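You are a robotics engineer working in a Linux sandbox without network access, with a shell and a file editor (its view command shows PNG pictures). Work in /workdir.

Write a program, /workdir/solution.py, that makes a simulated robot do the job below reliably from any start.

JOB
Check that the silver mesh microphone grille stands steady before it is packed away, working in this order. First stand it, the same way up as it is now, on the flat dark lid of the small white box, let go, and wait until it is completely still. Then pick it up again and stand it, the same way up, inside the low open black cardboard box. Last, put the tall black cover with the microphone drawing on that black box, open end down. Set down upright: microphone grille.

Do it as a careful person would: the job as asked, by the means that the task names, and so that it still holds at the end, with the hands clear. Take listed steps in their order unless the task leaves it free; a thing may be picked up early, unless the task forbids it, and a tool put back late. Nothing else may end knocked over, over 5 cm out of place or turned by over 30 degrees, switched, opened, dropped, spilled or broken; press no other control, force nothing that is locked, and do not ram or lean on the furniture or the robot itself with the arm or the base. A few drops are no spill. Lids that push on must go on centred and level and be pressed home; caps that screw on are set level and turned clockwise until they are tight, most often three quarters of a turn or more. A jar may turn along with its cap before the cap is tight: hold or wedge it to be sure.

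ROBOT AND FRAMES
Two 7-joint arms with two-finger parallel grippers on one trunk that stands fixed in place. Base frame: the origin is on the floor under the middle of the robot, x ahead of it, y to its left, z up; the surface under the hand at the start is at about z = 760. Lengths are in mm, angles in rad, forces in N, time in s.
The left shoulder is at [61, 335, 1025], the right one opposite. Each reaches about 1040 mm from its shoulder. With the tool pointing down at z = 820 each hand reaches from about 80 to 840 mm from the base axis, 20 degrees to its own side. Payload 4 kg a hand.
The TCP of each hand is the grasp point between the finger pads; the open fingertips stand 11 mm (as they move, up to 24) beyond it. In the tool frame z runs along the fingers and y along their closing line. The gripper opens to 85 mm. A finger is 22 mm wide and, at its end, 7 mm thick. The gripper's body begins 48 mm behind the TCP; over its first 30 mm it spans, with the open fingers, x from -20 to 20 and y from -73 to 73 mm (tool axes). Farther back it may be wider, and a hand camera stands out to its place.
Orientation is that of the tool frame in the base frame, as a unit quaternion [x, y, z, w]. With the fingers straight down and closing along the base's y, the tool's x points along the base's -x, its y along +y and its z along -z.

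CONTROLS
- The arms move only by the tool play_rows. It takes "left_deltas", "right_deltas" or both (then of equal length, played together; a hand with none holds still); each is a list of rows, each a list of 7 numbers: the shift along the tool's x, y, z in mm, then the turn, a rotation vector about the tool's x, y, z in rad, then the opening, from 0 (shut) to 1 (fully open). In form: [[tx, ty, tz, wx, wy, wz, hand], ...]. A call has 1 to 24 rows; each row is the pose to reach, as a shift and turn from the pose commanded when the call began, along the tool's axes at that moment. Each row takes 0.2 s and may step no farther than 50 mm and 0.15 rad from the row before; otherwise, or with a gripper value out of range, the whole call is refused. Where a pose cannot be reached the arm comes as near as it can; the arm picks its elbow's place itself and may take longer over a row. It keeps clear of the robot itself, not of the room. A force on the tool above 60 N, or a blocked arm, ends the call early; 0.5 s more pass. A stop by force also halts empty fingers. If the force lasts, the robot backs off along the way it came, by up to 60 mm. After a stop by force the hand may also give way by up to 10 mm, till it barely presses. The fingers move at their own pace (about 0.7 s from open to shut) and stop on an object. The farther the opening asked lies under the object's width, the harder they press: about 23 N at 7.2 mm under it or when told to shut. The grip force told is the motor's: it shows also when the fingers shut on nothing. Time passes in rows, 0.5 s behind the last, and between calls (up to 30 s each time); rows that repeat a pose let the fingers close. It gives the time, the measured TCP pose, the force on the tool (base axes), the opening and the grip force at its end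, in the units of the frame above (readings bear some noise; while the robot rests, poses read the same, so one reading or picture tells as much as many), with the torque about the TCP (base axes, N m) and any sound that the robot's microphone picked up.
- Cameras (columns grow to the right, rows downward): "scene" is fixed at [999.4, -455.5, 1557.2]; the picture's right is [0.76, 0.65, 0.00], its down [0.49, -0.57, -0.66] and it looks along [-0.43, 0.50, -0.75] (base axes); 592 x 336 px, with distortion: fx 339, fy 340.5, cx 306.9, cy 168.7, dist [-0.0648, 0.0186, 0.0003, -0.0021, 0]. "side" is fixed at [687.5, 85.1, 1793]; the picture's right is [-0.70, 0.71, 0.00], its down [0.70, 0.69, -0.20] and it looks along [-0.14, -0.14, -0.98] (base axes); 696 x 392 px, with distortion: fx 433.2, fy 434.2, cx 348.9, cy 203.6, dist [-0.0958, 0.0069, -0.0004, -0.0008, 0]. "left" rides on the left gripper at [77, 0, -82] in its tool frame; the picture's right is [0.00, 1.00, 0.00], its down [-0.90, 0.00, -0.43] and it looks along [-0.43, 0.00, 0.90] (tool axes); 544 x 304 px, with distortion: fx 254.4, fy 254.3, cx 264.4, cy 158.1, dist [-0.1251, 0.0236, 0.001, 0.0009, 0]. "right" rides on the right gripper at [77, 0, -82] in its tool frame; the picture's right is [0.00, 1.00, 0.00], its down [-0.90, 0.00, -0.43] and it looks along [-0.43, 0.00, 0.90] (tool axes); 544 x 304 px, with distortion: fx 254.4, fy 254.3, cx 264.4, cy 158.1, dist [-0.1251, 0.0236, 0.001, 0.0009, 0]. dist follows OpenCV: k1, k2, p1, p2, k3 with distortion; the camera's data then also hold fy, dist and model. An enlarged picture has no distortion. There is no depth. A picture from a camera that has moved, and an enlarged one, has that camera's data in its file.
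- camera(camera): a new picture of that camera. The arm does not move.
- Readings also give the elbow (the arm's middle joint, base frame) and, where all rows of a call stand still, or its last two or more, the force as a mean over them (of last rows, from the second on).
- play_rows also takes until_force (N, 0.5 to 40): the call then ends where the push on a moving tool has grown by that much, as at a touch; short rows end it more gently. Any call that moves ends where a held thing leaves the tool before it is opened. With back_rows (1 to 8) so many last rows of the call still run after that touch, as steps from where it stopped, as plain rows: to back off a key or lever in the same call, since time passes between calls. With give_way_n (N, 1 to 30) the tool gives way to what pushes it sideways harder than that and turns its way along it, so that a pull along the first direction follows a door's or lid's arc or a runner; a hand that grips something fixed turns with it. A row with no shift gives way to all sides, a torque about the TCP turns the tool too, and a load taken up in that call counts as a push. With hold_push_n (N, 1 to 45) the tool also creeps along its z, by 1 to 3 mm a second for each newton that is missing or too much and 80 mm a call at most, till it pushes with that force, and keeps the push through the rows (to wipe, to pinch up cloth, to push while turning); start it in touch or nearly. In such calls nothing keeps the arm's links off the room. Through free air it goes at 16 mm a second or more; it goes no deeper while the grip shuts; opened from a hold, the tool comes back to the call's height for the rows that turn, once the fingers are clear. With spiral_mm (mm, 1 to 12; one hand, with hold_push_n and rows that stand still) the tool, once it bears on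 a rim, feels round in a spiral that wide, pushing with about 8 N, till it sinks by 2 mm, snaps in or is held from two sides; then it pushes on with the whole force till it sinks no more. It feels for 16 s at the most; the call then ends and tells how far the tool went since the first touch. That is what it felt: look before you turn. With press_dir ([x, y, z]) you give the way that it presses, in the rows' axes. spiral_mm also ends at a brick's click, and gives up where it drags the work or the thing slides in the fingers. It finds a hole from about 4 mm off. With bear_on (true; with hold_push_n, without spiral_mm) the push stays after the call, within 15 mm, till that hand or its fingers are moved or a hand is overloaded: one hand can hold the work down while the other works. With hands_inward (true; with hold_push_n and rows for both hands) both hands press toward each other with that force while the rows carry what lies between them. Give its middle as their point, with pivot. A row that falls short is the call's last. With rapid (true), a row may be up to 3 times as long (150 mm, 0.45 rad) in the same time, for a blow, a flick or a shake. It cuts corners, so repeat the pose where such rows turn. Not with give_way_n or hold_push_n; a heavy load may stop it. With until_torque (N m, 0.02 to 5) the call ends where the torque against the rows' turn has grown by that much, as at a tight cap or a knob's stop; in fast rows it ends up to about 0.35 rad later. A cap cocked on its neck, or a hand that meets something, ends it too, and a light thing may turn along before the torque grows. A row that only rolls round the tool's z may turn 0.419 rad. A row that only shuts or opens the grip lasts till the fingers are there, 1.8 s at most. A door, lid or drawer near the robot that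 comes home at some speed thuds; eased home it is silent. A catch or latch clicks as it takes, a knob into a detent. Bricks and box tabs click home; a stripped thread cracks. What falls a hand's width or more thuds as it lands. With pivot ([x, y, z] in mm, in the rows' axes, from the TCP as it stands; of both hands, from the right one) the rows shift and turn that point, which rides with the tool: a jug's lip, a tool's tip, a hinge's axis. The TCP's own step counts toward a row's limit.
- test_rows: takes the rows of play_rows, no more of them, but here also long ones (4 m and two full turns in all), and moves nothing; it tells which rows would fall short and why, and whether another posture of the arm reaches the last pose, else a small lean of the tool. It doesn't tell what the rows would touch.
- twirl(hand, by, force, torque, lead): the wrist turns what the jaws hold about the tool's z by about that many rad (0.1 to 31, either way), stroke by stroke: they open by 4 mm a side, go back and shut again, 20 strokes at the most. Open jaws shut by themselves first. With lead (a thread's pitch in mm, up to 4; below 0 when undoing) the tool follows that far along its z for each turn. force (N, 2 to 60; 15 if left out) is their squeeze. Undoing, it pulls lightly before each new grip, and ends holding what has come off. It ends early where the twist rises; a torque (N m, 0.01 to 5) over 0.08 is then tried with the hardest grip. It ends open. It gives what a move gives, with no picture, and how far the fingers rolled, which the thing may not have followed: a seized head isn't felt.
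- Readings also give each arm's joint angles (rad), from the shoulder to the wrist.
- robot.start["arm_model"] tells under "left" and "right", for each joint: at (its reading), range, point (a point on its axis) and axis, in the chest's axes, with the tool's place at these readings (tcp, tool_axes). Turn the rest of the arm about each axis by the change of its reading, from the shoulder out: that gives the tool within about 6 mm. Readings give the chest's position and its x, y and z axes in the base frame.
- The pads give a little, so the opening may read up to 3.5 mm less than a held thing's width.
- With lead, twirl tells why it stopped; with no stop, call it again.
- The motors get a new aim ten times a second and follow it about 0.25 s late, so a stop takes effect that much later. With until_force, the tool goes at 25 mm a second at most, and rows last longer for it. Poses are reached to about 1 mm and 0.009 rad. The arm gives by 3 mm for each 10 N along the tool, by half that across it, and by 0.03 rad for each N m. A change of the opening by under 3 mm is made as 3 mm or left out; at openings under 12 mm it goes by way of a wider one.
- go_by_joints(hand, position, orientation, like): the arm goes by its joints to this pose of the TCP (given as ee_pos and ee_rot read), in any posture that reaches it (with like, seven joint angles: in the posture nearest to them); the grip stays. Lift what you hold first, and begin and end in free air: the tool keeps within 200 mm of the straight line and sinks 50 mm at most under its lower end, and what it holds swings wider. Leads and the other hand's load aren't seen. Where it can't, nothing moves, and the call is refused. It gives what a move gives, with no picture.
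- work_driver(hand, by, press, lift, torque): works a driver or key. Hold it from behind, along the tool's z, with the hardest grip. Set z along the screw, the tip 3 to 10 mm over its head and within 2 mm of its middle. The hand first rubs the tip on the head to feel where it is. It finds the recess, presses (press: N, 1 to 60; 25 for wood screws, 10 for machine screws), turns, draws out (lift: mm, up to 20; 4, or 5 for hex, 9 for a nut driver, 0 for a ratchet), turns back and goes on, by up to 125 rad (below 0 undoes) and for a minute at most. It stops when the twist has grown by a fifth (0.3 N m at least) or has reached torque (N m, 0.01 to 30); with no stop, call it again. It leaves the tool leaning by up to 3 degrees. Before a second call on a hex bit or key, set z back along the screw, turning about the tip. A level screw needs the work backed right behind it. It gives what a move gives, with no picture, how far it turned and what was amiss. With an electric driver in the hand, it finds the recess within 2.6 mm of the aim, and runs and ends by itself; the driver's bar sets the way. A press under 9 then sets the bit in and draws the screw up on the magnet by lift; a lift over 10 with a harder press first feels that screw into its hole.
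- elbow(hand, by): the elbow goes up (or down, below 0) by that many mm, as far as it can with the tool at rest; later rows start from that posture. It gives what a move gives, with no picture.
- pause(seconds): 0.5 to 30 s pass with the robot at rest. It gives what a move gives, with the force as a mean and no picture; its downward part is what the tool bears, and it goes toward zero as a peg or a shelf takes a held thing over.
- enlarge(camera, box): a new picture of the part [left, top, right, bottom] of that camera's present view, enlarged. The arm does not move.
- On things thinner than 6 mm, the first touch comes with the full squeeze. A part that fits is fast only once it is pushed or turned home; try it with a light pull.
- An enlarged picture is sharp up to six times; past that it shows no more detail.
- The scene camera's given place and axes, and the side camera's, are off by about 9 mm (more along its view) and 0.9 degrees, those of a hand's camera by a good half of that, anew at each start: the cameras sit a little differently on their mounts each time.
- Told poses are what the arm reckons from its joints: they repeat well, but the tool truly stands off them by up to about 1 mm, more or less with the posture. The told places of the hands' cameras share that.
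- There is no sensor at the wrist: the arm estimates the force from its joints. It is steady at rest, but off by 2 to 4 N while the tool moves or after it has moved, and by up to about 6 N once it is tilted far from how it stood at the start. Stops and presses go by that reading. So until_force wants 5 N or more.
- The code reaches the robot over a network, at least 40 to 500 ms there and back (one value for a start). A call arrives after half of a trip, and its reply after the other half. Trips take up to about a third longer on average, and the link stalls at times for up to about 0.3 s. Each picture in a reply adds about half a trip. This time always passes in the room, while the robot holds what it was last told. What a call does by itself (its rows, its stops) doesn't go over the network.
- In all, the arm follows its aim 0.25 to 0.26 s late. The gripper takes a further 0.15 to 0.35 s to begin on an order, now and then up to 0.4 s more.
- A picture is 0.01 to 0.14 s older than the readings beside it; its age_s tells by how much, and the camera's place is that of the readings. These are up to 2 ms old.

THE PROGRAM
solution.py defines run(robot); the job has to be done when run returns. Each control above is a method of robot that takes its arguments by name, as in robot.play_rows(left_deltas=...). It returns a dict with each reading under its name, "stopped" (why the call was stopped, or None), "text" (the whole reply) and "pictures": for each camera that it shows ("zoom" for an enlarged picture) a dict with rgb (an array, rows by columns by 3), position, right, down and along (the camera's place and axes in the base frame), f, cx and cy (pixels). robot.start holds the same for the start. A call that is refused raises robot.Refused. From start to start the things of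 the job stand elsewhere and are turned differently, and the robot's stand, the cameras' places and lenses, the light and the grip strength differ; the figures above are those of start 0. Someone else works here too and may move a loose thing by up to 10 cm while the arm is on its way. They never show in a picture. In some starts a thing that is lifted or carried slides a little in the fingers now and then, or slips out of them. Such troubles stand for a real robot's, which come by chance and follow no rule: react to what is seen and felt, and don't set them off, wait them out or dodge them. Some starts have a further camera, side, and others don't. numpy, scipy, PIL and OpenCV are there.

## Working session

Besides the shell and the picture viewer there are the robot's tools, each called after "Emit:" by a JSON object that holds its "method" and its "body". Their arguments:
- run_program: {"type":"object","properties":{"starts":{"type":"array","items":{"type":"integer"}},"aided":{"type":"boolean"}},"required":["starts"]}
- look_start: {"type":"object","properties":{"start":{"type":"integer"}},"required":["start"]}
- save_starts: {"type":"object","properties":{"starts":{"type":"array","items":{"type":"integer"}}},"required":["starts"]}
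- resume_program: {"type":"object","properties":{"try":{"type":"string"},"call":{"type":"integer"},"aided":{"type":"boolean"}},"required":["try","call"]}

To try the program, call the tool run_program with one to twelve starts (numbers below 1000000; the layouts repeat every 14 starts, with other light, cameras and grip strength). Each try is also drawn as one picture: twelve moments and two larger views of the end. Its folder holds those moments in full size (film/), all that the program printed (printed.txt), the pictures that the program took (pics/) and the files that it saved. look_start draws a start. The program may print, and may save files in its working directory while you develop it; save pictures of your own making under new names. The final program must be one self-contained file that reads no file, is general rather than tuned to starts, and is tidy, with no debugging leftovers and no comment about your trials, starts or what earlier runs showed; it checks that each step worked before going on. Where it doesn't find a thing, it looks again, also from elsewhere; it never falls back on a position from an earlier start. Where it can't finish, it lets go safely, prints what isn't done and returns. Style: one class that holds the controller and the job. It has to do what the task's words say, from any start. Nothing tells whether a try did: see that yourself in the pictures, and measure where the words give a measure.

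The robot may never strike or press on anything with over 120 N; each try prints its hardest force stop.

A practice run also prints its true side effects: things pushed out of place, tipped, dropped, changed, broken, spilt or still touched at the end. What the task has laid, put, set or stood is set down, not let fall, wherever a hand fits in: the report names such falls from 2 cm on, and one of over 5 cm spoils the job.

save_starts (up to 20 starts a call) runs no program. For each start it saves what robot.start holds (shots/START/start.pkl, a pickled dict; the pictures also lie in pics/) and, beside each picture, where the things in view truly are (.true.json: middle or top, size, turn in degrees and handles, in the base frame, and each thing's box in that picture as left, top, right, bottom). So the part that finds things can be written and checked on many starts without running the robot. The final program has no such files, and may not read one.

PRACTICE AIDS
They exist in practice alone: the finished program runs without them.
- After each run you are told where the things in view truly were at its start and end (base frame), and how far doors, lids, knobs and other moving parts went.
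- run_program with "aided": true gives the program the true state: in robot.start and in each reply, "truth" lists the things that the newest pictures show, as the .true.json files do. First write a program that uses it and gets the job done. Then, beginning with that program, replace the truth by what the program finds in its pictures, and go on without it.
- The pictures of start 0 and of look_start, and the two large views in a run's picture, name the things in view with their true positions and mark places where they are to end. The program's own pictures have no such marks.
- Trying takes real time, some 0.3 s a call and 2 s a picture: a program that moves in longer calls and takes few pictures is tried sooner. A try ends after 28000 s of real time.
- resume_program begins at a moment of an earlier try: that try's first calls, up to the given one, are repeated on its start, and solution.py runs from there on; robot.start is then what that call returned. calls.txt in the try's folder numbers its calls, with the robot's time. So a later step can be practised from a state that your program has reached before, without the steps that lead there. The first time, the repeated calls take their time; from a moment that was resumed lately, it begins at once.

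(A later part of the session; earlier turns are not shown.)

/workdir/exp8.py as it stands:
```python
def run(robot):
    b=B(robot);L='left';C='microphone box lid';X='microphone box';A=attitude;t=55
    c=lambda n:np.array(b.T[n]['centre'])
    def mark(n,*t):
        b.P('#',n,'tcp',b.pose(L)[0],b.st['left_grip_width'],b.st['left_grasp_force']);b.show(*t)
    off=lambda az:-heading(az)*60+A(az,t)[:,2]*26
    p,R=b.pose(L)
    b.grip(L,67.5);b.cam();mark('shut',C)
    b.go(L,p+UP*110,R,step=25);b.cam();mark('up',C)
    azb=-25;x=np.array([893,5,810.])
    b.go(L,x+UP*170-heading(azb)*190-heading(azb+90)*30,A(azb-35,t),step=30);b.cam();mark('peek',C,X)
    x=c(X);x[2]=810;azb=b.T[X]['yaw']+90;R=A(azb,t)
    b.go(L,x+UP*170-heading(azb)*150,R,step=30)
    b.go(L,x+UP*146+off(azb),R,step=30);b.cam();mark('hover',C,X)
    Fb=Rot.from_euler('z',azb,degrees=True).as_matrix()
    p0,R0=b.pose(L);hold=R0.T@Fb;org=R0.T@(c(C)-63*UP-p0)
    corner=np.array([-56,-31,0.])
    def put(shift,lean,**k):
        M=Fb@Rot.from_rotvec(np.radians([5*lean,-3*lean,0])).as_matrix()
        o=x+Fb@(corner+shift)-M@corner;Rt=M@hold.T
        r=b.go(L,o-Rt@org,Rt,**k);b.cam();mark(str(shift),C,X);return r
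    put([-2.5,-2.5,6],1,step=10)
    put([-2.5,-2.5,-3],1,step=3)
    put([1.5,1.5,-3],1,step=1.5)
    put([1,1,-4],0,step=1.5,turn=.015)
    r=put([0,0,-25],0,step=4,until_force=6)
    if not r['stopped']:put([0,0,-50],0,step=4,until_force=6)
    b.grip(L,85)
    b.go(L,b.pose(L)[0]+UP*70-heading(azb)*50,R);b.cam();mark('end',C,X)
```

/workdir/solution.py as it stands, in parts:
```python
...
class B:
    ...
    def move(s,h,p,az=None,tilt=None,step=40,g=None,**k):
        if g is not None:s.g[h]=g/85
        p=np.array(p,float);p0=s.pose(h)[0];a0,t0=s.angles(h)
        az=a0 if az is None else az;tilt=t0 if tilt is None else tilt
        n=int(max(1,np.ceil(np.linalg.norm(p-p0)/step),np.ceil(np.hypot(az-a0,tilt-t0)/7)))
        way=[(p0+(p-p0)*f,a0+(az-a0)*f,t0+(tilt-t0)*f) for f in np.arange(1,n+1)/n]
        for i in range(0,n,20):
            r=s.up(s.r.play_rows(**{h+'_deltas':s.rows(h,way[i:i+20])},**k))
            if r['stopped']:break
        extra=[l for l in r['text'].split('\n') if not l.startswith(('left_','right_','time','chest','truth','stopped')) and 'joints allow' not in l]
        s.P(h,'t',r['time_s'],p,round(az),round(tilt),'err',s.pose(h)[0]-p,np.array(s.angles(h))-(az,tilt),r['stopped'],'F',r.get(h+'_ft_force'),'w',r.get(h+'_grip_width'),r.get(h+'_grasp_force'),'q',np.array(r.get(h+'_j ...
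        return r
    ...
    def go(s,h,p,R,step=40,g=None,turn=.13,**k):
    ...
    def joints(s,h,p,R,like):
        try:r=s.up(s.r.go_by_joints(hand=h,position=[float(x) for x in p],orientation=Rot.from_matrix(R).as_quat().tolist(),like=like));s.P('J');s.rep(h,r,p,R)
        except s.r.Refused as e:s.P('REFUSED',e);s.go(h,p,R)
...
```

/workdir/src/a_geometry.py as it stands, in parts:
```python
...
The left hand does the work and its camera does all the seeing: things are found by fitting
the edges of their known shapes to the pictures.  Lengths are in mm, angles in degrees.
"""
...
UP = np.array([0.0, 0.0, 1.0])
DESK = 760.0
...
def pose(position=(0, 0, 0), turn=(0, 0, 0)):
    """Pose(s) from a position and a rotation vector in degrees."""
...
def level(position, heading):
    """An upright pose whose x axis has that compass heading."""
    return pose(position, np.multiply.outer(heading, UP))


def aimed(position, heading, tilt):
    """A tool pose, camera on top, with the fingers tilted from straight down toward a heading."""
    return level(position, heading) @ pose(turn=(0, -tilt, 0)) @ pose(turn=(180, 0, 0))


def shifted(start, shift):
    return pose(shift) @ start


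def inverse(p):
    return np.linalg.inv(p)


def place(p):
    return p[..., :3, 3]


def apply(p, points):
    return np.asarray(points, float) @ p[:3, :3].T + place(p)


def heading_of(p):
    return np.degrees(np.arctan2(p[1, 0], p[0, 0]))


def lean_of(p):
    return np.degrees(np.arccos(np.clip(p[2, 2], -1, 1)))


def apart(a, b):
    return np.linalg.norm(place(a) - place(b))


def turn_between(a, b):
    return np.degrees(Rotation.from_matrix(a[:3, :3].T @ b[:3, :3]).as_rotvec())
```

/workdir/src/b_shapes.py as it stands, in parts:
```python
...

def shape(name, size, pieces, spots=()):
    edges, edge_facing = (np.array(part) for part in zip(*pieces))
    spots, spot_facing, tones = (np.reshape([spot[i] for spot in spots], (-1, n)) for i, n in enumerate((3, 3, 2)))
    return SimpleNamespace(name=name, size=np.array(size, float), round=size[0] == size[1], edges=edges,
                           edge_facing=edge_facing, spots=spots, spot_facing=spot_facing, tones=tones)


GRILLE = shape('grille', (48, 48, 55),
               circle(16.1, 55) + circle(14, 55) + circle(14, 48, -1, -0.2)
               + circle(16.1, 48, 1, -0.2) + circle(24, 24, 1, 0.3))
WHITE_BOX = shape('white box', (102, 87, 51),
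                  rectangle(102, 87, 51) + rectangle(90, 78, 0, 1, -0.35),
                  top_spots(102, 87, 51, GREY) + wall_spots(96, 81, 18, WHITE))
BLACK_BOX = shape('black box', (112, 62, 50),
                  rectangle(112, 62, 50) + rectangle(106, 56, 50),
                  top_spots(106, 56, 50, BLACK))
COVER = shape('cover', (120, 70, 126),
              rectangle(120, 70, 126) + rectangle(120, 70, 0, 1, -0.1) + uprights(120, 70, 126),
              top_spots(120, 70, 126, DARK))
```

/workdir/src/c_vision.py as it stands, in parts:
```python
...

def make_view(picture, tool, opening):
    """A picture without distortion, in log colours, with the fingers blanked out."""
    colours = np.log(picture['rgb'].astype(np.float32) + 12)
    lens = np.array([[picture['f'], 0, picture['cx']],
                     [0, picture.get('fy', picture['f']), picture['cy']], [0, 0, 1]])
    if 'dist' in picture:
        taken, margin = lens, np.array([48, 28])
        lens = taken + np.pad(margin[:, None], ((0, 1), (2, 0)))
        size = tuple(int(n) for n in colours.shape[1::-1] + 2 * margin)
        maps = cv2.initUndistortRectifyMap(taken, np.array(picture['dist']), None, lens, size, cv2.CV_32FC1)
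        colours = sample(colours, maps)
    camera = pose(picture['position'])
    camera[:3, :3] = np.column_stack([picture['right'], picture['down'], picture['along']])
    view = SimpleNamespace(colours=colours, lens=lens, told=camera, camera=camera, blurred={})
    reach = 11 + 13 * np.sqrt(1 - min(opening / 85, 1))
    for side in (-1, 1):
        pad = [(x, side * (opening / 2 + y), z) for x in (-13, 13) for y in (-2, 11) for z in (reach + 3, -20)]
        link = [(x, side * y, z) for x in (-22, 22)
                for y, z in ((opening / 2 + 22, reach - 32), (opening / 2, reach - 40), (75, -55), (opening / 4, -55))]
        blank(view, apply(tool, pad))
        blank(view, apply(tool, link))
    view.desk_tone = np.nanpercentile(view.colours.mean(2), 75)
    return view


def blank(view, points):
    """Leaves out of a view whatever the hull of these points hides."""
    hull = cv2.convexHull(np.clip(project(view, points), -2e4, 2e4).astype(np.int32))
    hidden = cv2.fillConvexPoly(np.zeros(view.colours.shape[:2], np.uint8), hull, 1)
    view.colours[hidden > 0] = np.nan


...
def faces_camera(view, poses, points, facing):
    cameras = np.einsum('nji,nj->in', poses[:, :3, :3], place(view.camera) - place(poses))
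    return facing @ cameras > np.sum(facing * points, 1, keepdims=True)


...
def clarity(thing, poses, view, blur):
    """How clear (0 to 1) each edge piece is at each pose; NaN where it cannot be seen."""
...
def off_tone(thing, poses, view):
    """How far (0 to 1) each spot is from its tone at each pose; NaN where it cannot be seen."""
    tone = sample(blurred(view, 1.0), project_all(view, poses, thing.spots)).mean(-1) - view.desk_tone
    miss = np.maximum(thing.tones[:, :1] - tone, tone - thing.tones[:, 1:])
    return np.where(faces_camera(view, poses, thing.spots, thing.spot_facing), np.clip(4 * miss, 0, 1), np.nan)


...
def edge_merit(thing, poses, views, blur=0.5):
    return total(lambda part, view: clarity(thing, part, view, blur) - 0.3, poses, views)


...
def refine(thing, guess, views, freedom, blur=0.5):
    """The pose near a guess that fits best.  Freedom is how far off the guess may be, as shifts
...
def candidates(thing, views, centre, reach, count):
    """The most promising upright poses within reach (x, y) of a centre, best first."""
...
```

```bash
cd /workdir; cat >> src/c_vision.py <<'EOF'


def match(thing, at, view):
    """(share of the edges facing the camera that are in sight, their mean clarity, mean tone miss)."""
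    edges = clarity(thing, at[None], view, 0.5)
    edges = edges[np.isfinite(edges)]
    facing = faces_camera(view, at[None], thing.edges[:, 2], thing.edge_facing).sum()
    tones = off_tone(thing, at[None], view) if len(thing.spots) else np.zeros(0)
    return (len(edges) / facing, edges.sum() / max(len(edges), 1),
            np.nansum(tones) / max(np.isfinite(tones).sum(), 1))


def recognised(thing, at, view):
    in_sight, clear, miss = match(thing, at, view)
    return in_sight > 0.4 and clear > thing.least_clarity and miss < 0.35


def features(view):
    """Rays (camera axes) and descriptors of a view's distinctive points."""
    grey = view.colours.mean(2) - view.desk_tone
    mask = cv2.erode(np.isfinite(grey).astype(np.uint8), np.ones((9, 9), np.uint8))
    image = np.clip(170 + 100 * np.nan_to_num(grey), 0, 255).astype(np.uint8)
    keys, marks = cv2.SIFT_create(1500, contrastThreshold=0.015, enable_precise_upscale=True).detectAndCompute(image, mask)
    rays = np.array([(*key.pt, 1) for key in keys]) @ inverse(view.lens).T
    return rays, np.sqrt(marks / marks.sum(1, keepdims=True))


def mount_error(views):
    """How the camera truly sits against its told pose: so that rays to the same points meet."""
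    pairs = []
    for (a, (rays_a, marks_a)), (b, (rays_b, marks_b)) in combinations([(v.told, features(v)) for v in views], 2):
        same = [(m.queryIdx, m.trainIdx) for m, other in cv2.BFMatcher().knnMatch(marks_a, marks_b, k=2)
                if m.distance < 0.8 * other.distance]
        if len(same) > 5 and apart(a, b) > 15:
            pairs.append((a, b, rays_a[np.array(same)[:, 0]], rays_b[np.array(same)[:, 1]]))

    def misses(x):
        error, result = pose(x[:3], x[3:]), []
        for a, b, rays_a, rays_b in pairs:
            a, b = a @ error, b @ error
            rays_b = rays_b @ b[:3, :3].T
            plane_a, plane_b = (np.cross(place(b) - place(a), r) for r in (rays_a @ a[:3, :3].T, rays_b))
            result.append(np.sum(plane_a * rays_b, 1) / np.sqrt(np.sum(plane_a ** 2 + plane_b ** 2, 1)))
        return np.concatenate(result) * views[0].lens[0, 0]

    x, likely = np.zeros(6), np.array([5, 5, 5, 0.6, 0.6, 0.6])
    for pixels in (4, 1.5, 0.5, 0.25):
        kept = np.abs(misses(x)) < 4 * pixels
        x = least_squares(lambda x: np.r_[misses(x)[kept], x / likely * pixels], x,
                          loss='cauchy', f_scale=pixels, x_scale=likely).x
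    return pose(x[:3], x[3:])
EOF
python - <<'EOF'
s=open('/workdir/src/b_shapes.py').read()
s=s.replace("def shape(name, size, pieces, spots=()):","def shape(name, size, least_clarity, pieces, spots=()):")
s=s.replace("""    return SimpleNamespace(name=name, size=np.array(size, float), round=size[0] == size[1], edges=edges,
                           edge_facing=edge_facing, spots=spots, spot_facing=spot_facing, tones=tones)""",
"""    return SimpleNamespace(name=name, size=np.array(size, float), round=size[0] == size[1],
                           corners=np.array(list(product((-0.5, 0.5), (-0.5, 0.5), (0, 1)))) * size,
                           least_clarity=least_clarity, edges=edges, edge_facing=edge_facing,
                           spots=spots, spot_facing=spot_facing, tones=tones)""")
s=s.replace("(48, 48, 55),","(48, 48, 55), 0.4,").replace("(102, 87, 51),\n","(102, 87, 51), 0.38,\n").replace("(112, 62, 50),\n","(112, 62, 50), 0.42,\n").replace("(120, 70, 126),\n","(120, 70, 126), 0.45,\n")
open('/workdir/src/b_shapes.py','w').write(s)
EOF
cat > src/d_robot.py <<'EOF'


# ---------------------------------------------------------------- the arm and its grasps

SHOULDER = np.array([61.0, 335.0, 1025.0])
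UPPER_ARM, FOREARM, HAND = 421.0, 314.0, 310.0
FULLY_OPEN = 85.0
CRUISE = 970.0
TILTS = (55, 60, 50, 65, 45, 70)
BOX_FLOOR = 4.0
DESK_MIDDLE, DESK_REACH = np.array([610.0, 20.0, DESK]), (450, 420)
LOOKOUTS = (((420, 150, 1090), -110, 20), ((380, 20, 1080), -55, 35), ((370, 130, 1070), 15, 30),
            ((640, -130, 1020), -5, 55), ((600, 40, 1040), -25, 52))
HAND_OUTLINE = np.array([(0, y, z) for z, half in ((20, 42), (-20, 50), (-50, 70), (-80, 70), (-120, 45), (-170, 45))
                         for y in (-half, 0, half)])


def strain(tool):
    """Zero where the left arm, elbow up, holds this tool pose with ease; else roughly by how much not."""
    wrist = apply(tool, (0, 0, -HAND))
    span = np.linalg.norm(wrist - SHOULDER)
    out = (wrist - SHOULDER) / span
    raised = (UP - out * out[2]) / np.linalg.norm(out[:2])
    along = (UPPER_ARM ** 2 - FOREARM ** 2 + span ** 2) / (2 * span)
    forearm = (span - along) * out - raised * np.sqrt(max(0, UPPER_ARM ** 2 - along ** 2))
    bend = np.degrees(np.arccos(forearm @ tool[:3, 2] / np.linalg.norm(forearm)))
    excess = (span - 715, 300 - span, 190 - wrist[0], 3 * (bend - 100), 3 * (abs(heading_of(tool) + 60) - 95))
    return np.maximum(excess, 0).sum()


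def standoff(tool, back, up, right=0):
    """A pose drawn back from another, along its level heading."""
    return shifted(tool, apply(level((0, 0, 0), heading_of(tool)), (-back, -right, up)))


def facing_away(at):
    """The same box pose, with its x axis pointing away from the shoulder."""
    return at if at[:3, 0] @ (place(at) - SHOULDER) > 0 else at @ level((0, 0, 0), 180)


def bearing(at):
    """The heading from the shoulder to a pose."""
    dx, dy, _ = place(at) - SHOULDER
    return np.degrees(np.arctan2(dy, dx))


def band_grasp(tilt):
    """The tool's pose, in the grille's frame, with the pads on its widest part."""
    return aimed((0, 0, 24), 0, tilt) @ pose((0, 0, -8.7))


def collar_grasp(tilt):
    """The pads on the grille's collar, their lowest corners at its lower edge."""
    return aimed((1, 0, 47.5), 0, tilt) @ pose((11, 0, -23.7))


def cover_grasp(tilt):
    """The pads on the cover's sides, reaching over its near top edge."""
    return aimed((-COVER.size[0] / 2, 0, COVER.size[2]), 0, tilt) @ pose((0, 0, 26))


class GrillePacker:
    """The controller and the job.  A step that goes wrong raises RuntimeError and is tried anew."""

    def __init__(self, robot):
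        self.robot = robot
        self.state = dict(robot.start)
        self.aim = {hand: self.tool(hand) for hand in ('left', 'right')}
        self.opening = FULLY_OPEN
        self.first_picture = robot.start['pictures']['left']
        first_view = make_view(self.first_picture, self.tool(), self.state['left_grip_width'])
        self.mount = inverse(self.tool()) @ first_view.told
        self.mount_error = pose()
        self.calibration_views = [first_view]
        self.overview = []
        self.known = {}
        self.load = None

    # ------------------------------------------------------------ moving

    def call(self, control, **arguments):
        reply = getattr(self.robot, control)(**arguments)
        self.state.update(reply)
        return reply

    def tool(self, hand='left'):
        return pose(self.state[hand + '_ee_pos'], np.degrees(Rotation.from_quat(self.state[hand + '_ee_rot']).as_rotvec()))

    def rows(self, poses, hand='left'):
        opening = self.opening / FULLY_OPEN if hand == 'left' else 1.0
        aim = self.aim[hand]
        return {hand + '_deltas': [np.r_[place(inverse(aim) @ p), np.radians(turn_between(aim, p)), opening].tolist()
                                   for p in poses]}

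    def reaches(self, poses):
        return 'left hand would fall short' not in self.robot.test_rows(**self.rows(poses))

    def try_move(self, target, step=40, turn=7, hand='left', **options):
        """Goes straight to a pose, so many mm and degrees a row at most; tells whether it got there."""
        start = self.aim[hand]
        count = int(np.ceil(max(apart(start, target) / step, np.linalg.norm(turn_between(start, target)) / turn, 1)))
        way = [between(start, target, (i + 1) / count) for i in range(count)]
        for first in range(0, count, 24):
            leg = way[first:first + 24]
            reply = self.call('play_rows', **self.rows(leg, hand), **options)
            tool = self.tool(hand)
            if reply['stopped'] or apart(tool, leg[-1]) > 4 or np.linalg.norm(turn_between(tool, leg[-1])) > 2:
                self.aim[hand] = tool
                return False
            self.aim[hand] = between(leg[-1], tool, 0.4)
        return True

    def move(self, target, **options):
        if not self.try_move(target, **options):
            raise RuntimeError('the hand did not get through: %s' % (self.state['stopped'] or 'out of reach'))

    def grip(self, opening):
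        self.opening = opening
        self.call('play_rows', **self.rows([self.aim['left']]))
        return self.state['left_grip_width']

    def rise(self, height=CRUISE):
        """Goes up to a height, and a little back where straight up is out of reach."""
        aim = self.aim['left']
        climb = height - place(aim)[2]
        if climb > 2:
            self.move(min((standoff(aim, back * climb, climb) for back in (0, 0.15, 0.3)), key=strain))

    def carry(self, target):
        """Goes over the things on the desk to a pose, keeping the load upright."""
        self.rise()
        self.move(shifted(target, max(CRUISE - place(target)[2], 0) * UP), step=35, turn=6)
        if place(target)[2] < CRUISE:
            self.move(target, step=30)

    def swing(self, target):
        """Takes the empty hand to a pose, the arm ending with elbow up and wrist unwound."""
        if apart(self.aim['left'], target) < 130 and np.linalg.norm(turn_between(self.aim['left'], target)) < 35:
            return self.move(target)
        self.rise()
        self.leave_far_side()
        over = standoff(target, max(place(target)[0] - 640, 0), max(CRUISE + 20 - place(target)[2], 0))
        like = [-np.radians(bearing(over @ pose((0, 0, -HAND)))), 0.6, 0, 1.7, 0, 0, 0]
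        try:
            self.call('go_by_joints', hand='left', position=place(over).tolist(), like=like,
                      orientation=Rotation.from_matrix(over[:3, :3]).as_quat().tolist())
            self.aim['left'] = self.tool()
        except self.robot.Refused:
            self.move(over)
        if apart(self.aim['left'], target) > 3:
            self.move(target)

    def leave_far_side(self):
        """Draws the hand back from the crowded far side of the desk."""
        aim = self.aim['left']
        if place(aim)[0] > 660:
            self.move(standoff(aim, place(aim)[0] - 640, max(CRUISE + 20 - place(aim)[2], 0)))

    # ------------------------------------------------------------ looking

    def look(self, thing=None, at=None):
        """A view from the hand, enlarged round a thing if one is given; a load that is not that thing is left out."""
        width, height = self.first_picture['rgb'].shape[1::-1]
        half = np.array([width, height]) / 2
        zoom = 1
        if thing is not None:
            points = apply(inverse(self.tool() @ self.mount @ self.mount_error) @ at, thing.corners)
            pixels = cv2.projectPoints(points, np.zeros(3), np.zeros(3), lens_of(self.first_picture),
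                                       np.array(self.first_picture['dist']))[0][:, 0]
            zoom = np.clip(np.min(2 * half / (np.ptp(pixels, axis=0) * 1.15 + 10)), 1, 6)
        if zoom < 1.3:
            picture = self.call('camera', camera='left')['pictures']['left']
        else:
            middle = np.clip((pixels.min(0) + pixels.max(0)) / 2, half / zoom, 2 * half - half / zoom)
            box = [int(n) for n in (*(middle - half / zoom), *(middle + half / zoom))]
            picture = self.call('enlarge', camera='left', box=box)['pictures']['zoom']
        view = make_view(picture, self.tool(), self.state['left_grip_width'])
        view.camera = view.told @ self.mount_error
        if self.load and self.load.thing is not thing:
            blank(view, apply(self.tool() @ self.load.held, self.load.thing.corners * 1.03))
        return view

    def calibrate(self, views):
        self.calibration_views += views
        self.mount_error = mount_error(self.calibration_views)
        for view in self.calibration_views:
            view.camera = view.told @ self.mount_error

    def survey(self, sidestep=0):
        self.overview = [] if self.known or sidestep else self.calibration_views[:1]
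        self.grip(FULLY_OPEN)
        views = []
        for position, heading, tilt in LOOKOUTS:
            self.swing(aimed(np.add(position, (0, sidestep, 0)), heading, tilt))
            views.append(self.look())
        self.overview += views
        self.calibrate(views if len(self.calibration_views) < 12 else [])

    def spot(self, thing, guess, reach=120):
        """Looks from where the hand is for a thing within reach of a guess; its pose, or None."""
        wide = self.look()
        for candidate in candidates(thing, [wide], place(guess), (reach, reach), 5)[:3]:
            turn = (heading_of(candidate) - heading_of(guess) + 90) % 180 - 90
            candidate = level(place(candidate), heading_of(guess) + (0 if thing.round else turn))
            close = self.look(thing, candidate)
            found = refine(thing, candidate, [close], (1.5, 1.5, 0, 0, 0, 0 if thing.round else 1.5))
            if recognised(thing, found, close):
                self.known[thing.name] = found
                return found
        return None

    def search(self, thing):
        """Looks the whole desk over, from ever other places, until the thing is recognised."""
        for sidestep in (0, 60, -60):
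            if sidestep or not self.overview:
                self.survey(sidestep)
            for guess in candidates(thing, self.overview, DESK_MIDDLE, DESK_REACH, 8)[:3]:
                view = max(self.overview[-len(LOOKOUTS):], key=lambda v: edge_merit(thing, guess[None], [v])[0])
                self.swing(view.told @ inverse(self.mount))
                found = self.spot(thing, guess, 18)
                if found is not None:
                    return found
        raise RuntimeError('the %s was not found' % thing.name)

    def find(self, thing, viewpoint):
        """Goes to viewpoint(the thing's pose) and measures the thing from there."""
        guess = self.known.get(thing.name)
        for _ in range(4):
            guess = self.search(thing) if guess is None else guess
            self.swing(viewpoint(guess))
            found = self.spot(thing, guess)
            if found is None:
                self.overview = []
                del self.known[thing.name]
            elif apart(found, guess) < 15:
                return found
            guess = found
        raise RuntimeError('the %s does not stay in sight' % thing.name)

    def check_load(self):
        """Measures how the load now lies in the fingers."""
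        load = self.load
        if abs(self.state['left_grip_width'] - load.width) > 6:
            raise RuntimeError('the %s slipped out' % load.thing.name)
        guess = self.tool() @ load.held
        view = self.look(load.thing, guess)
        fits = np.array([refine(load.thing, guess, [view], np.multiply((1.5, 1, 1.5, 0, 2, 0 if load.thing.round else 0.5), wide))
                         for wide in (1, 3, 6)])
        found = fits[np.argmax(edge_merit(load.thing, fits, [view]))]
        if not recognised(load.thing, found, view):
            raise RuntimeError('the %s does not show in the fingers' % load.thing.name)
        load.held = inverse(self.tool()) @ found
        return found

    # ------------------------------------------------------------ picking and placing

    def take(self, thing, at, grasp, opening, width, squeeze):
        """Picks up the thing standing at a pose, looking again at each stage of the way down."""
        self.grip(opening)
        for back, up, slack in ((10, 50, 12), (0, 0, 3)):
            self.move(standoff(at @ grasp, back, up), step=30 if up else 10, **({} if up else {'until_force': 10}))
            seen = self.spot(thing, at, 30)
            if seen is None or apart(seen, at) > slack:
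                raise RuntimeError('the %s has moved' % thing.name)
            at = seen
        if abs(self.grip(width - squeeze) - width) > 2.5 or self.state['left_grasp_force'] < 2:
            raise RuntimeError('the %s is not gripped' % thing.name)
        held = inverse(self.tool()) @ at
        held[1, 3] = 0
        self.load = SimpleNamespace(thing=thing, held=held, width=width, origin=at, release=min(width + 7, FULLY_OPEN))
        self.move(shifted(self.aim['left'], 12 * UP), step=6)
        if place(self.check_load())[2] < place(at)[2] + 6:
            raise RuntimeError('the %s did not come up' % thing.name)

    def holding(self, at):
        """The tool pose that puts the load at a pose."""
        return at @ inverse(self.load.held)

    def set_down(self, at):
        """Lowers the load, held over its place, till it stands there, and lets go."""
        self.check_load()
        self.move(self.holding(shifted(at, 8 * UP)), step=8, turn=3, until_force=8)
        self.check_load()
        self.try_move(self.holding(shifted(at, -0.5 * UP)), step=3, turn=2, until_force=6)
        if place(self.check_load())[2] > place(at)[2] + 3.5:
            raise RuntimeError('the %s did not come down on its place' % self.load.thing.name)
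        self.let_go(at)

    def let_go(self, at):
        self.known[self.load.thing.name] = at
        self.grip(self.load.release)
        self.load = None
        self.move(shifted(self.aim['left'], 25 * UP), step=8)

    # ------------------------------------------------------------ the job

    def plan_grille(self, at, grasp, goal):
        """The grille's pose, turned to the heading best for taking it to a goal, and the grasp."""
        cover = self.known.get(COVER.name)

        def cost(option):
            heading, tilt = option
            tool = level(place(at), heading) @ grasp(tilt)
            crowding = 0
            if cover is not None:
                outside = np.abs(apply(inverse(cover) @ tool, HAND_OUTLINE)[:, :2]) - COVER.size[:2] / 2
                crowding = max(0, 30 - np.linalg.norm(np.maximum(outside, 0), axis=1).min())
            strains = strain(tool) + strain(standoff(tool, 50, 170)) + strain(goal @ grasp(tilt))
            return 5 * strains + 10 * crowding + abs(heading - heading_of(goal)) + 3 * abs(tilt - TILTS[0])

        heading, tilt = min(product(heading_of(goal) + np.arange(-130, 70, 10), TILTS), key=cost)
        return level(place(at), heading), grasp(tilt)

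    def take_grille(self, grasp, goal, opening, width):
        def viewpoint(at):
            at, tool = self.plan_grille(at, grasp, goal)
            return standoff(at @ tool, 50, min(170, CRUISE - 20 - place(at)[2]))

        at, tool = self.plan_grille(self.find(GRILLE, viewpoint), grasp, goal)
        self.take(GRILLE, at, tool, opening, width, 4)

    def box_viewpoint(self, box):
        return standoff(aimed(place(box), bearing(box), TILTS[0]), 90, 180)

    def stand_on_lid(self):
        on_lid = lambda box: level(place(box) + WHITE_BOX.size[2] * UP, bearing(box))
        goal = on_lid(self.find(WHITE_BOX, self.box_viewpoint))
        self.calibrate([self.look()])
        self.take_grille(band_grasp, goal, 66, 47.4)
        self.load.release = 64
        self.carry(standoff(self.holding(goal), 120, 90))
        self.check_load()
        box = self.spot(WHITE_BOX, self.known[WHITE_BOX.name])
        if box is None:
            raise RuntimeError('the white box is gone from its place')
        goal = on_lid(box)
        self.move(self.holding(shifted(goal, 30 * UP)), step=25)
        self.set_down(goal)
        self.move(standoff(self.aim['left'], 40, 40), step=20)
        self.wait_till_still(goal)

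    def wait_till_still(self, goal):
        before = None
        for _ in range(8):
            self.call('pause', seconds=2)
            now = self.spot(GRILLE, goal, 36)
            if now is None:
                break
            if before is not None and apart(before, now) < 0.4:
                return
            before = now
        raise RuntimeError('the grille does not stand still on the lid')

    def stand_in_box(self):
        def in_box(box):
            return facing_away(box) @ pose((-15, 0, BOX_FLOOR))

        goal = in_box(self.find(BLACK_BOX, self.box_viewpoint))
        self.take_grille(collar_grasp, goal, 48, 31.4)
        if apart(self.load.origin, goal) > 200:
            self.carry(standoff(self.holding(goal), 60, 120))
        else:
            self.move(standoff(self.holding(goal), 60, 75), step=15, turn=3)
        self.check_load()
        box = self.spot(BLACK_BOX, self.known[BLACK_BOX.name])
        if box is None:
            raise RuntimeError('the black box is gone from its place')
        goal = in_box(box)
        self.move(self.holding(shifted(goal, 56 * UP)), step=15, turn=3)
        self.set_down(goal)
        self.opening = FULLY_OPEN
        box = self.find(BLACK_BOX, self.box_viewpoint)
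        self.calibrate([self.look()])
        grille = self.spot(GRILLE, goal, 36)
        if grille is None or np.any(np.abs(place(inverse(box) @ grille)[:2]) > (32, 8)):
            raise RuntimeError('the grille does not stand in the black box')

    def plan_cover(self, at, box):
        """The cover's pose, turned to the end best for taking it to the box, and the grasp."""
        def cost(option):
            grasp = cover_grasp(option[1])
            tool = option[0] @ grasp
            strains = strain(tool) + strain(standoff(tool, 20, 120)) + strain(shifted(box @ grasp, 70 * UP))
            return strains + abs(option[1] - TILTS[0])

        at, tilt = min(product((at, at @ level((0, 0, 0), 180)), TILTS), key=cost)
        return at, cover_grasp(tilt)

    def cover_box(self):
        box = facing_away(self.find(BLACK_BOX, self.box_viewpoint))
        found = self.find(COVER, lambda at: standoff(np.matmul(*self.plan_cover(at, box)), 20, 120))
        self.take(COVER, *self.plan_cover(found, box), FULLY_OPEN, 70.2, 2.7)
        self.load.release = FULLY_OPEN
        for _ in range(4):
            self.carry(standoff(self.holding(box), 120, 100, right=150))
            self.check_load()
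            box = self.spot(BLACK_BOX, box)
            if box is None:
                raise RuntimeError('the black box is gone from its place')
            self.carry(standoff(self.holding(box), 100, 100))
            self.move(self.holding(shifted(box, 72 * UP)), step=25)
            if self.fit_cover(box):
                break
            self.move(shifted(self.aim['left'], (place(box)[2] + 72 - place(self.check_load())[2]) * UP), step=8)
        else:
            raise RuntimeError('the cover does not go over the box')
        seated = self.tool() @ self.load.held
        self.let_go(level(np.r_[place(seated)[:2], DESK + BOX_FLOOR], heading_of(seated)))
        self.move(standoff(self.aim['left'], 50, 45))
        view = self.look()
        cover = refine(COVER, self.known[COVER.name], [view], (2, 2, 3, 2, 2, 2))
        if not recognised(COVER, cover, view) or apart(cover, self.known[COVER.name]) > 6 or lean_of(cover) > 4:
            raise RuntimeError('the cover does not sit on the box')

    def fit_cover(self, box):
        """Hooks one corner of the cover over the box, levels it and slides it home; tells whether it went."""
        corner = np.array([-56, -31, 0.0])

        def at(x, y, z, lean=0):
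            return self.holding(box @ pose(corner + (x, y, BLACK_BOX.size[2] + z), (5 * lean, -3 * lean, 0)) @ pose(-corner))

        self.check_load()
        self.move(at(-3.5, -3, 7, lean=1), step=8, turn=2)
        self.check_load()
        held = self.load.held
        for target, step, turn in ((at(-3.5, -3, -3, lean=1), 3, 1), (at(2, 2, -3, lean=1), 1.5, 1),
                                   (at(1.2, 1.2, -4), 1.5, 0.8), (at(0.3, 0.3, -16), 3, 1)):
            if not self.try_move(target, step=step, turn=turn, until_force=7):
                return False
        self.check_load()
        if apart(held, self.load.held) > 4:
            return False
        self.try_move(at(0.3, 0.3, BOX_FLOOR - BLACK_BOX.size[2] - 3), step=4, turn=1, until_force=6)
        return place(self.check_load())[2] < DESK + BOX_FLOOR + 3

    def recover(self):
        """Puts a load that is still held back where it stood, and takes the hand clear."""
        if self.load and abs(self.call('pause', seconds=0.5)['left_grip_width'] - self.load.width) < 6 \
                and self.state['left_grasp_force'] > 2:
            origin = self.load.origin
            try:
                if np.linalg.norm(place(self.tool() @ self.load.held)[:2] - place(origin)[:2]) > 15:
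                    self.carry(self.holding(shifted(origin, 40 * UP)))
                self.try_move(self.holding(shifted(origin, -UP)), step=5, turn=3, until_force=6)
                self.let_go(origin)
            except RuntimeError as trouble:
                print('While putting it back:', trouble)
        self.load = None
        self.grip(max(self.opening, min(self.state['left_grip_width'] + 7, FULLY_OPEN)))
        self.try_move(shifted(self.aim['left'], 30 * UP), step=10)

    def attempt(self, step):
        for _ in range(5):
            try:
                step()
                return True
            except (RuntimeError, self.robot.Refused) as trouble:
                print('Setback:', trouble)
                self.recover()
        return False

    def prepare(self):
        self.move(aimed((420, -400, 1330), 160, -45), hand='right')
        for thing in (WHITE_BOX, BLACK_BOX, COVER, GRILLE):
            if thing.name not in self.known:
                self.search(thing)

    def withdraw(self):
        self.rise()
        self.leave_far_side()

    def run(self):
        steps = ((self.prepare, 'finding the things'),
                 (self.stand_on_lid, 'standing the grille on the white box'),
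                 (self.stand_in_box, 'standing the grille in the black box'),
                 (self.cover_box, 'putting the cover on the black box'))
        for number, (step, _) in enumerate(steps):
            if not self.attempt(step):
                print('Not done:', '; '.join(name for _, name in steps[number:]))
                break
        else:
            print('Done: the grille stood steady and is packed under its cover.')
        self.attempt(self.withdraw)


def run(robot):
    GrillePacker(robot).run()
EOF
python - <<'EOF'
s=open('/workdir/src/a_geometry.py').read()
s+='''

def between(a, b, part):
    return shifted(a, part * (place(b) - place(a))) @ pose(turn=part * turn_between(a, b))
'''
open('/workdir/src/a_geometry.py','w').write(s)
s=open('/workdir/src/c_vision.py').read()
s=s.replace("""    lens = np.array([[picture['f'], 0, picture['cx']],
                     [0, picture.get('fy', picture['f']), picture['cy']], [0, 0, 1]])
""","""    lens = lens_of(picture)
""").replace("def make_view(","""def lens_of(picture):
    return np.array([[picture['f'], 0, picture['cx']], [0, picture.get('fy', picture['f']), picture['cy']], [0, 0, 1]])


def make_view(""")
open('/workdir/src/c_vision.py','w').write(s)
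EOF
cat > src/z_dev.py <<'EOF'


import pickle as _pk, traceback as _tb, builtins as _bi
np.set_printoptions(precision=1,suppress=True,linewidth=200)
_N={'grille':'microphone grille','cover':'microphone box lid','white box':'cable box lid','black box':'microphone box'}
_D=SimpleNamespace(log=None,T={},rec=[],n=0,ev=[],pic=0,t=0)
def _P(*a): _bi.print('%3d %5.1f'%(_D.n,_D.t),*a,file=_D.log,flush=True)
def print(*a): _P('PRINT',*a);_bi.print(*a)
def _err(thing,p):
    t=_D.T.get(_N[thing.name])
    if not t or p is None:return None
    c=apply(p,(0,0,thing.size[2]/2));e=c-t['centre']
    if thing is WHITE_BOX:e[2]=0
    return np.r_[e,0 if thing.round else (heading_of(p)-t['yaw']+45)%90-45,lean_of(p),t['tilt']]
_rec=recognised
def recognised(thing,at,view):
    r=_rec(thing,at,view);e=_err(thing,at);m=match(thing,at,view)
    _P('   see' if r else '   NOT',thing.name,'pic',_D.pic,place(at),'err',e,'m %.2f %.2f %.2f'%m)
    _D.ev.append(dict(pic=_D.pic,thing=thing.name,at=at,err=e,m=m,ok=r,where=[f.name for f in _tb.extract_stack()[-6:-1]]));return r
class Dev(GrillePacker):
    def call(s,control,**k):
        r=super().call(control,**k);_D.n+=1;_D.t=r.get('time_s',_D.t)
        for t in r.get('truth',[]):
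            if 'centre' in t and t['name'] in _N.values():
                o=_D.T.get(t['name'])
                if o and not s.load and np.linalg.norm(np.subtract(o['centre'],t['centre']))>6:_P('MOVED',t['name'],o['centre'],o['yaw'],'->',t['centre'],t['yaw'],t['tilt'])
                _D.T[t['name']]=t
        if control in('camera','enlarge'):
            _D.pic+=1;_D.rec.append(dict(tool=s.tool(),w=s.state['left_grip_width'],T=dict(_D.T),load=s.load and (s.load.thing.name,s.load.held),me=s.mount_error,n=_D.n))
        elif 'right_deltas' not in k:
            extra=[l for l in r['text'].split('\n') if not l.startswith(('left_','right_','time','chest','truth','stopped')) and 'joints allow' not in l]
            T=s.tool();_P(control[:4],place(T),'az %.0f t %.0f'%(heading_of(T),180-lean_of(T)),'F',r.get('left_ft_force'),'w',r.get('left_grip_width'),r.get('left_grasp_force'),'q',np.array(r.get('left_joint angles')),'el %.0f'%r['left_elbow'][2],('STOP '+r['stopped'][:90]) if r['stopped'] else '',extra or '')
        return r
    def reaches(s,p): _D.n+=1;return super().reaches(p)
    def calibrate(s,v):
        super().calibrate(v);_P('cal',np.round(place(s.mount_error),2).tolist(),np.round(turn_between(pose(),s.mount_error),2).tolist())
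    def attempt(s,step): _P('=====',step.__name__);return super().attempt(step)
def run(robot):
    _D.log=open('log.txt','w')
    try:Dev(robot).run()
    finally:_pk.dump((_D.rec,_D.ev),open('rec.pkl','wb'))
EOF
cat > mk.sh <<'EOF'
cd /workdir; cat src/a_geometry.py src/b_shapes.py src/c_vision.py src/d_robot.py > solution.py; [ "$1" = dev ] && cat src/z_dev.py >> solution.py; python -m py_compile solution.py; wc -l solution.py
EOF
sh mk.sh dev; df -h . | tail -1
```

```text
859 solution.py
/dev/vda        252G  1.6G   80G   2% /
```

Emit:
{"method": "run_program", "body": {"starts": [0,1], "aided": true}}

```text
start 0: the program crashed; ended at 0 s after 0 calls; force stops 0; side effects: none; picture: runs/010_start0/film.png
truly, at the start (base frame, mm): microphone grille middle [462.0, 9.0, 787.0], turned -81.0 degrees; cable box lid middle [868.0, -88.0, 807.0], turned -112.0 degrees; microphone box top [893.0, 5.0, 764.0], turned -115.0 degrees; microphone box lid middle [480.0, -93.0, 823.0], turned -113.0 degrees; microphone box middle [893.0, 5.0, 785.0], turned -115.0 degrees; top c piano key middle [662.0, 46.0, 783.0], turned to -0.0 degrees (shut 0.0, open 4.0); high b piano key middle [671.0, 63.0, 783.0], turned to -0.0 degrees (shut 0.0, open 4.0); high a piano key middle [681.0, 83.0, 783.0], turned to -0.0 degrees (shut 0.0, open 4.0); high g piano key middle [693.0, 100.0, 783.0], turned to -0.0 degrees (shut 0.0, open 4.0); music keyboard cord middle [621.0, -87.0, 768.0]; high a sharp piano key middle [697.0, 58.0, 787.0], turned to -0.0 degrees (shut 0.0, open 4.0); high f piano key middle [709.0, 114.0, 783.0], turned to -0.0 degrees (shut 0.0, open 4.0); high g sharp piano key middle [710.0, 75.0, 787.0], turned to -0.0 degrees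 (shut 0.0, open 4.0); high e piano key middle [720.0, 129.0, 783.0], turned to -0.0 degrees (shut 0.0, open 4.0); high f sharp piano key middle [722.0, 91.0, 787.0], turned to -0.0 degrees (shut 0.0, open 4.0); sticky note middle [834.0, 301.0, 1002.0], turned -112.0 degrees
truly, at the end (base frame, mm): microphone grille middle [462.0, 9.0, 787.0], turned -81.0 degrees; cable box lid middle [868.0, -88.0, 807.0], turned -112.0 degrees; microphone box top [893.0, 5.0, 764.0], turned -115.0 degrees; microphone box lid middle [480.0, -93.0, 823.0], turned -113.0 degrees; microphone box middle [893.0, 5.0, 785.0], turned -115.0 degrees; top c piano key middle [662.0, 46.0, 783.0], turned to -0.0 degrees (shut 0.0, open 4.0); high b piano key middle [671.0, 63.0, 783.0], turned to -0.0 degrees (shut 0.0, open 4.0); high a piano key middle [681.0, 83.0, 783.0], turned to -0.0 degrees (shut 0.0, open 4.0); high g piano key middle [693.0, 100.0, 783.0], turned to -0.0 degrees (shut 0.0, open 4.0); music keyboard cord middle [621.0, -87.0, 768.0]; high a sharp piano key middle [697.0, 58.0, 787.0], turned to -0.0 degrees (shut 0.0, open 4.0); high f piano key middle [709.0, 114.0, 783.0], turned to -0.0 degrees (shut 0.0, open 4.0); high g sharp piano key middle [710.0, 75.0, 787.0], turned to -0.0 degrees (shut 0.0, open 4.0); high e piano key middle [720.0, 129.0, 783.0], turned to -0.0 degrees (shut 0.0, open 4.0); high f sharp piano key middle [722.0, 91.0, 787.0], turned to -0.0 degrees (shut 0.0, open 4.0); sticky note middle [834.0, 301.0, 1002.0], turned -112.0 degrees
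truly, parts that move: top c piano key turns from 0 (shut) to 4 (open) degrees: -0 at the start, -0 to -0 on the way, -0 at the end; high b piano key turns from 0 (shut) to 4 (open) degrees: -0 at the start, -0 to -0 on the way, -0 at the end; high a piano key turns from 0 (shut) to 4 (open) degrees: -0 at the start, -0 to -0 on the way, -0 at the end; high g piano key turns from 0 (shut) to 4 (open) degrees: -0 at the start, -0 to -0 on the way, -0 at the end; high a sharp piano key turns from 0 (shut) to 4 (open) degrees: -0 at the start, -0 to -0 on the way, -0 at the end; high f piano key turns from 0 (shut) to 4 (open) degrees: -0 at the start, -0 to -0 on the way, -0 at the end; high g sharp piano key turns from 0 (shut) to 4 (open) degrees: -0 at the start, -0 to -0 on the way, -0 at the end; high e piano key turns from 0 (shut) to 4 (open) degrees: -0 at the start, -0 to -0 on the way, -0 at the end
Traceback (most recent call last):
  File "solution.py", line 138, in <module>
    COVER = shape('cover', (120, 70, 126), 0.45,
TypeError: shape() takes from 4 to 5 positional arguments but 6 were given

start 1: the program crashed; ended at 0 s after 0 calls; force stops 0; side effects: none; picture: runs/010_start1/film.png
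truly, at the start (base frame, mm): microphone grille middle [332.0, 6.0, 787.0], turned 163.0 degrees; cable box lid middle [868.0, -138.0, 807.0], turned -112.0 degrees; microphone box top [893.0, -45.0, 764.0], turned -115.0 degrees; microphone box lid middle [488.0, -244.0, 823.0], turned -22.0 degrees; microphone box middle [893.0, -45.0, 785.0], turned -115.0 degrees; top c piano key middle [662.0, -4.0, 783.0], turned to -0.0 degrees (shut 0.0, open 4.0); high b piano key middle [671.0, 13.0, 783.0], turned to -0.0 degrees (shut 0.0, open 4.0); high a piano key middle [681.0, 33.0, 783.0], turned to -0.0 degrees (shut 0.0, open 4.0); high g piano key middle [693.0, 50.0, 783.0], turned to -0.0 degrees (shut 0.0, open 4.0); high a sharp piano key middle [697.0, 8.0, 787.0], turned to -0.0 degrees (shut 0.0, open 4.0); high f piano key middle [709.0, 64.0, 783.0], turned to -0.0 degrees (shut 0.0, open 4.0); high g sharp piano key middle [710.0, 25.0, 787.0], turned to -0.0 degrees (shut 0.0, open 4.0); high e piano key middle [720.0, 79.0, 783.0], turned to -0.0 degrees (shut 0.0, open 4.0); high f sharp piano key middle [722.0, 41.0, 787.0], turned to -0.0 degrees (shut 0.0, open 4.0); high d piano key middle [730.0, 99.0, 783.0], turned to -0.0 degrees (shut 0.0, open 4.0); music keyboard cord middle [621.0, -137.0, 768.0]
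truly, at the end (base frame, mm): microphone grille middle [332.0, 6.0, 787.0], turned 163.0 degrees; cable box lid middle [868.0, -138.0, 807.0], turned -112.0 degrees; microphone box top [893.0, -45.0, 764.0], turned -115.0 degrees; microphone box lid middle [488.0, -244.0, 823.0], turned -22.0 degrees; microphone box middle [893.0, -45.0, 785.0], turned -115.0 degrees; top c piano key middle [662.0, -4.0, 783.0], turned to -0.0 degrees (shut 0.0, open 4.0); high b piano key middle [671.0, 13.0, 783.0], turned to -0.0 degrees (shut 0.0, open 4.0); high a piano key middle [681.0, 33.0, 783.0], turned to -0.0 degrees (shut 0.0, open 4.0); high g piano key middle [693.0, 50.0, 783.0], turned to -0.0 degrees (shut 0.0, open 4.0); high a sharp piano key middle [697.0, 8.0, 787.0], turned to -0.0 degrees (shut 0.0, open 4.0); high f piano key middle [709.0, 64.0, 783.0], turned to -0.0 degrees (shut 0.0, open 4.0); high g sharp piano key middle [710.0, 25.0, 787.0], turned to -0.0 degrees (shut 0.0, open 4.0); high e piano key middle [720.0, 79.0, 783.0], turned to -0.0 degrees (shut 0.0, open 4.0); high f sharp piano key middle [722.0, 41.0, 787.0], turned to -0.0 degrees (shut 0.0, open 4.0); high d piano key middle [730.0, 99.0, 783.0], turned to -0.0 degrees (shut 0.0, open 4.0); music keyboard cord middle [621.0, -137.0, 768.0]
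truly, parts that move: top c piano key turns from 0 (shut) to 4 (open) degrees: -0 at the start, -0 to -0 on the way, -0 at the end; high b piano key turns from 0 (shut) to 4 (open) degrees: -0 at the start, -0 to -0 on the way, -0 at the end; high a piano key turns from 0 (shut) to 4 (open) degrees: -0 at the start, -0 to -0 on the way, -0 at the end; high g piano key turns from 0 (shut) to 4 (open) degrees: -0 at the start, -0 to -0 on the way, -0 at the end; high a sharp piano key turns from 0 (shut) to 4 (open) degrees: -0 at the start, -0 to -0 on the way, -0 at the end; high f piano key turns from 0 (shut) to 4 (open) degrees: -0 at the start, -0 to -0 on the way, -0 at the end; high g sharp piano key turns from 0 (shut) to 4 (open) degrees: -0 at the start, -0 to -0 on the way, -0 at the end; high e piano key turns from 0 (shut) to 4 (open) degrees: -0 at the start, -0 to -0 on the way, -0 at the end
Traceback (most recent call last):
  File "solution.py", line 138, in <module>
    COVER = shape('cover', (120, 70, 126), 0.45,
TypeError: shape() takes from 4 to 5 positional arguments but 6 were given
```

```bash
cd /workdir; sed -i 's/uprights(120, 70, 126), 0.45,/uprights(120, 70, 126),/; s/rectangle(90, 78, 0, 1, -0.35), 0.38,/rectangle(90, 78, 0, 1, -0.35),/' src/b_shapes.py; tail -14 src/b_shapes.py; sed -i 's/python -m py_compile solution.py/python -B -c "import solution"/' mk.sh; sh mk.sh dev; python -B - <<'EOF'
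import solution as S,lib,numpy as np
class R:
    start=lib.start(0)
    class Refused(Exception):pass
g=S.GrillePacker(R());print(g.mount.round(2),S.aimed((0,0,0),-25,55).round(2))
goal=S.level((868,-88,811),-27);g.known['cover']=S.level((480,-93,760),-23)
a,t=g.plan_grille(S.level((462,9,760),0),S.band_grasp,goal);print(S.heading_of(a),S.lean_of(t),S.place(a@t))
a,t=g.plan_cover(g.known['cover'],S.level((893,5,760),-25));print(S.heading_of(a),S.lean_of(t),S.place(a@t))
print(g.rows([S.aimed((420,-400,1330),160,-45)],'right'))
EOF
```

```text
GRILLE = shape('grille', (48, 48, 55), 0.4,
               circle(16.1, 55) + circle(14, 55) + circle(14, 48, -1, -0.2)
               + circle(16.1, 48, 1, -0.2) + circle(24, 24, 1, 0.3))
WHITE_BOX = shape('white box', (102, 87, 51), 0.38,
                  rectangle(102, 87, 51) + rectangle(90, 78, 0, 1, -0.35),
                  top_spots(102, 87, 51, GREY) + wall_spots(96, 81, 18, WHITE))
BLACK_BOX = shape('black box', (112, 62, 50), 0.42,
                  rectangle(112, 62, 50) + rectangle(106, 56, 50),
                  top_spots(106, 56, 50, BLACK))
COVER = shape('cover', (120, 70, 126), 0.45,
              rectangle(120, 70, 126) + rectangle(120, 70, 0, 1, -0.1) + uprights(120, 70, 126),
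              top_spots(120, 70, 126, DARK))
859 solution.py
[[  0.   -0.9  -0.4  76.5]
 [  1.    0.   -0.    0.1]
 [  0.   -0.4   0.9 -81.2]
 [  0.    0.    0.    1. ]] [[ 0.5 -0.4  0.7  0. ]
 [-0.2 -0.9 -0.3  0. ]
 [ 0.8  0.  -0.6  0. ]
 [ 0.   0.   0.   1. ]]
-77.0 125.00000000000001 [460.4  15.9 789. ]
-23.000000000000004 125.00000000000001 [444.4 -77.9 871.1]
{'right_deltas': [[4.161557015328981, -221.8092861721414, -191.4522708431873, 0.14002553186602446, -0.7755165298816117, 0.33180871545688095, 1.0]]}
```

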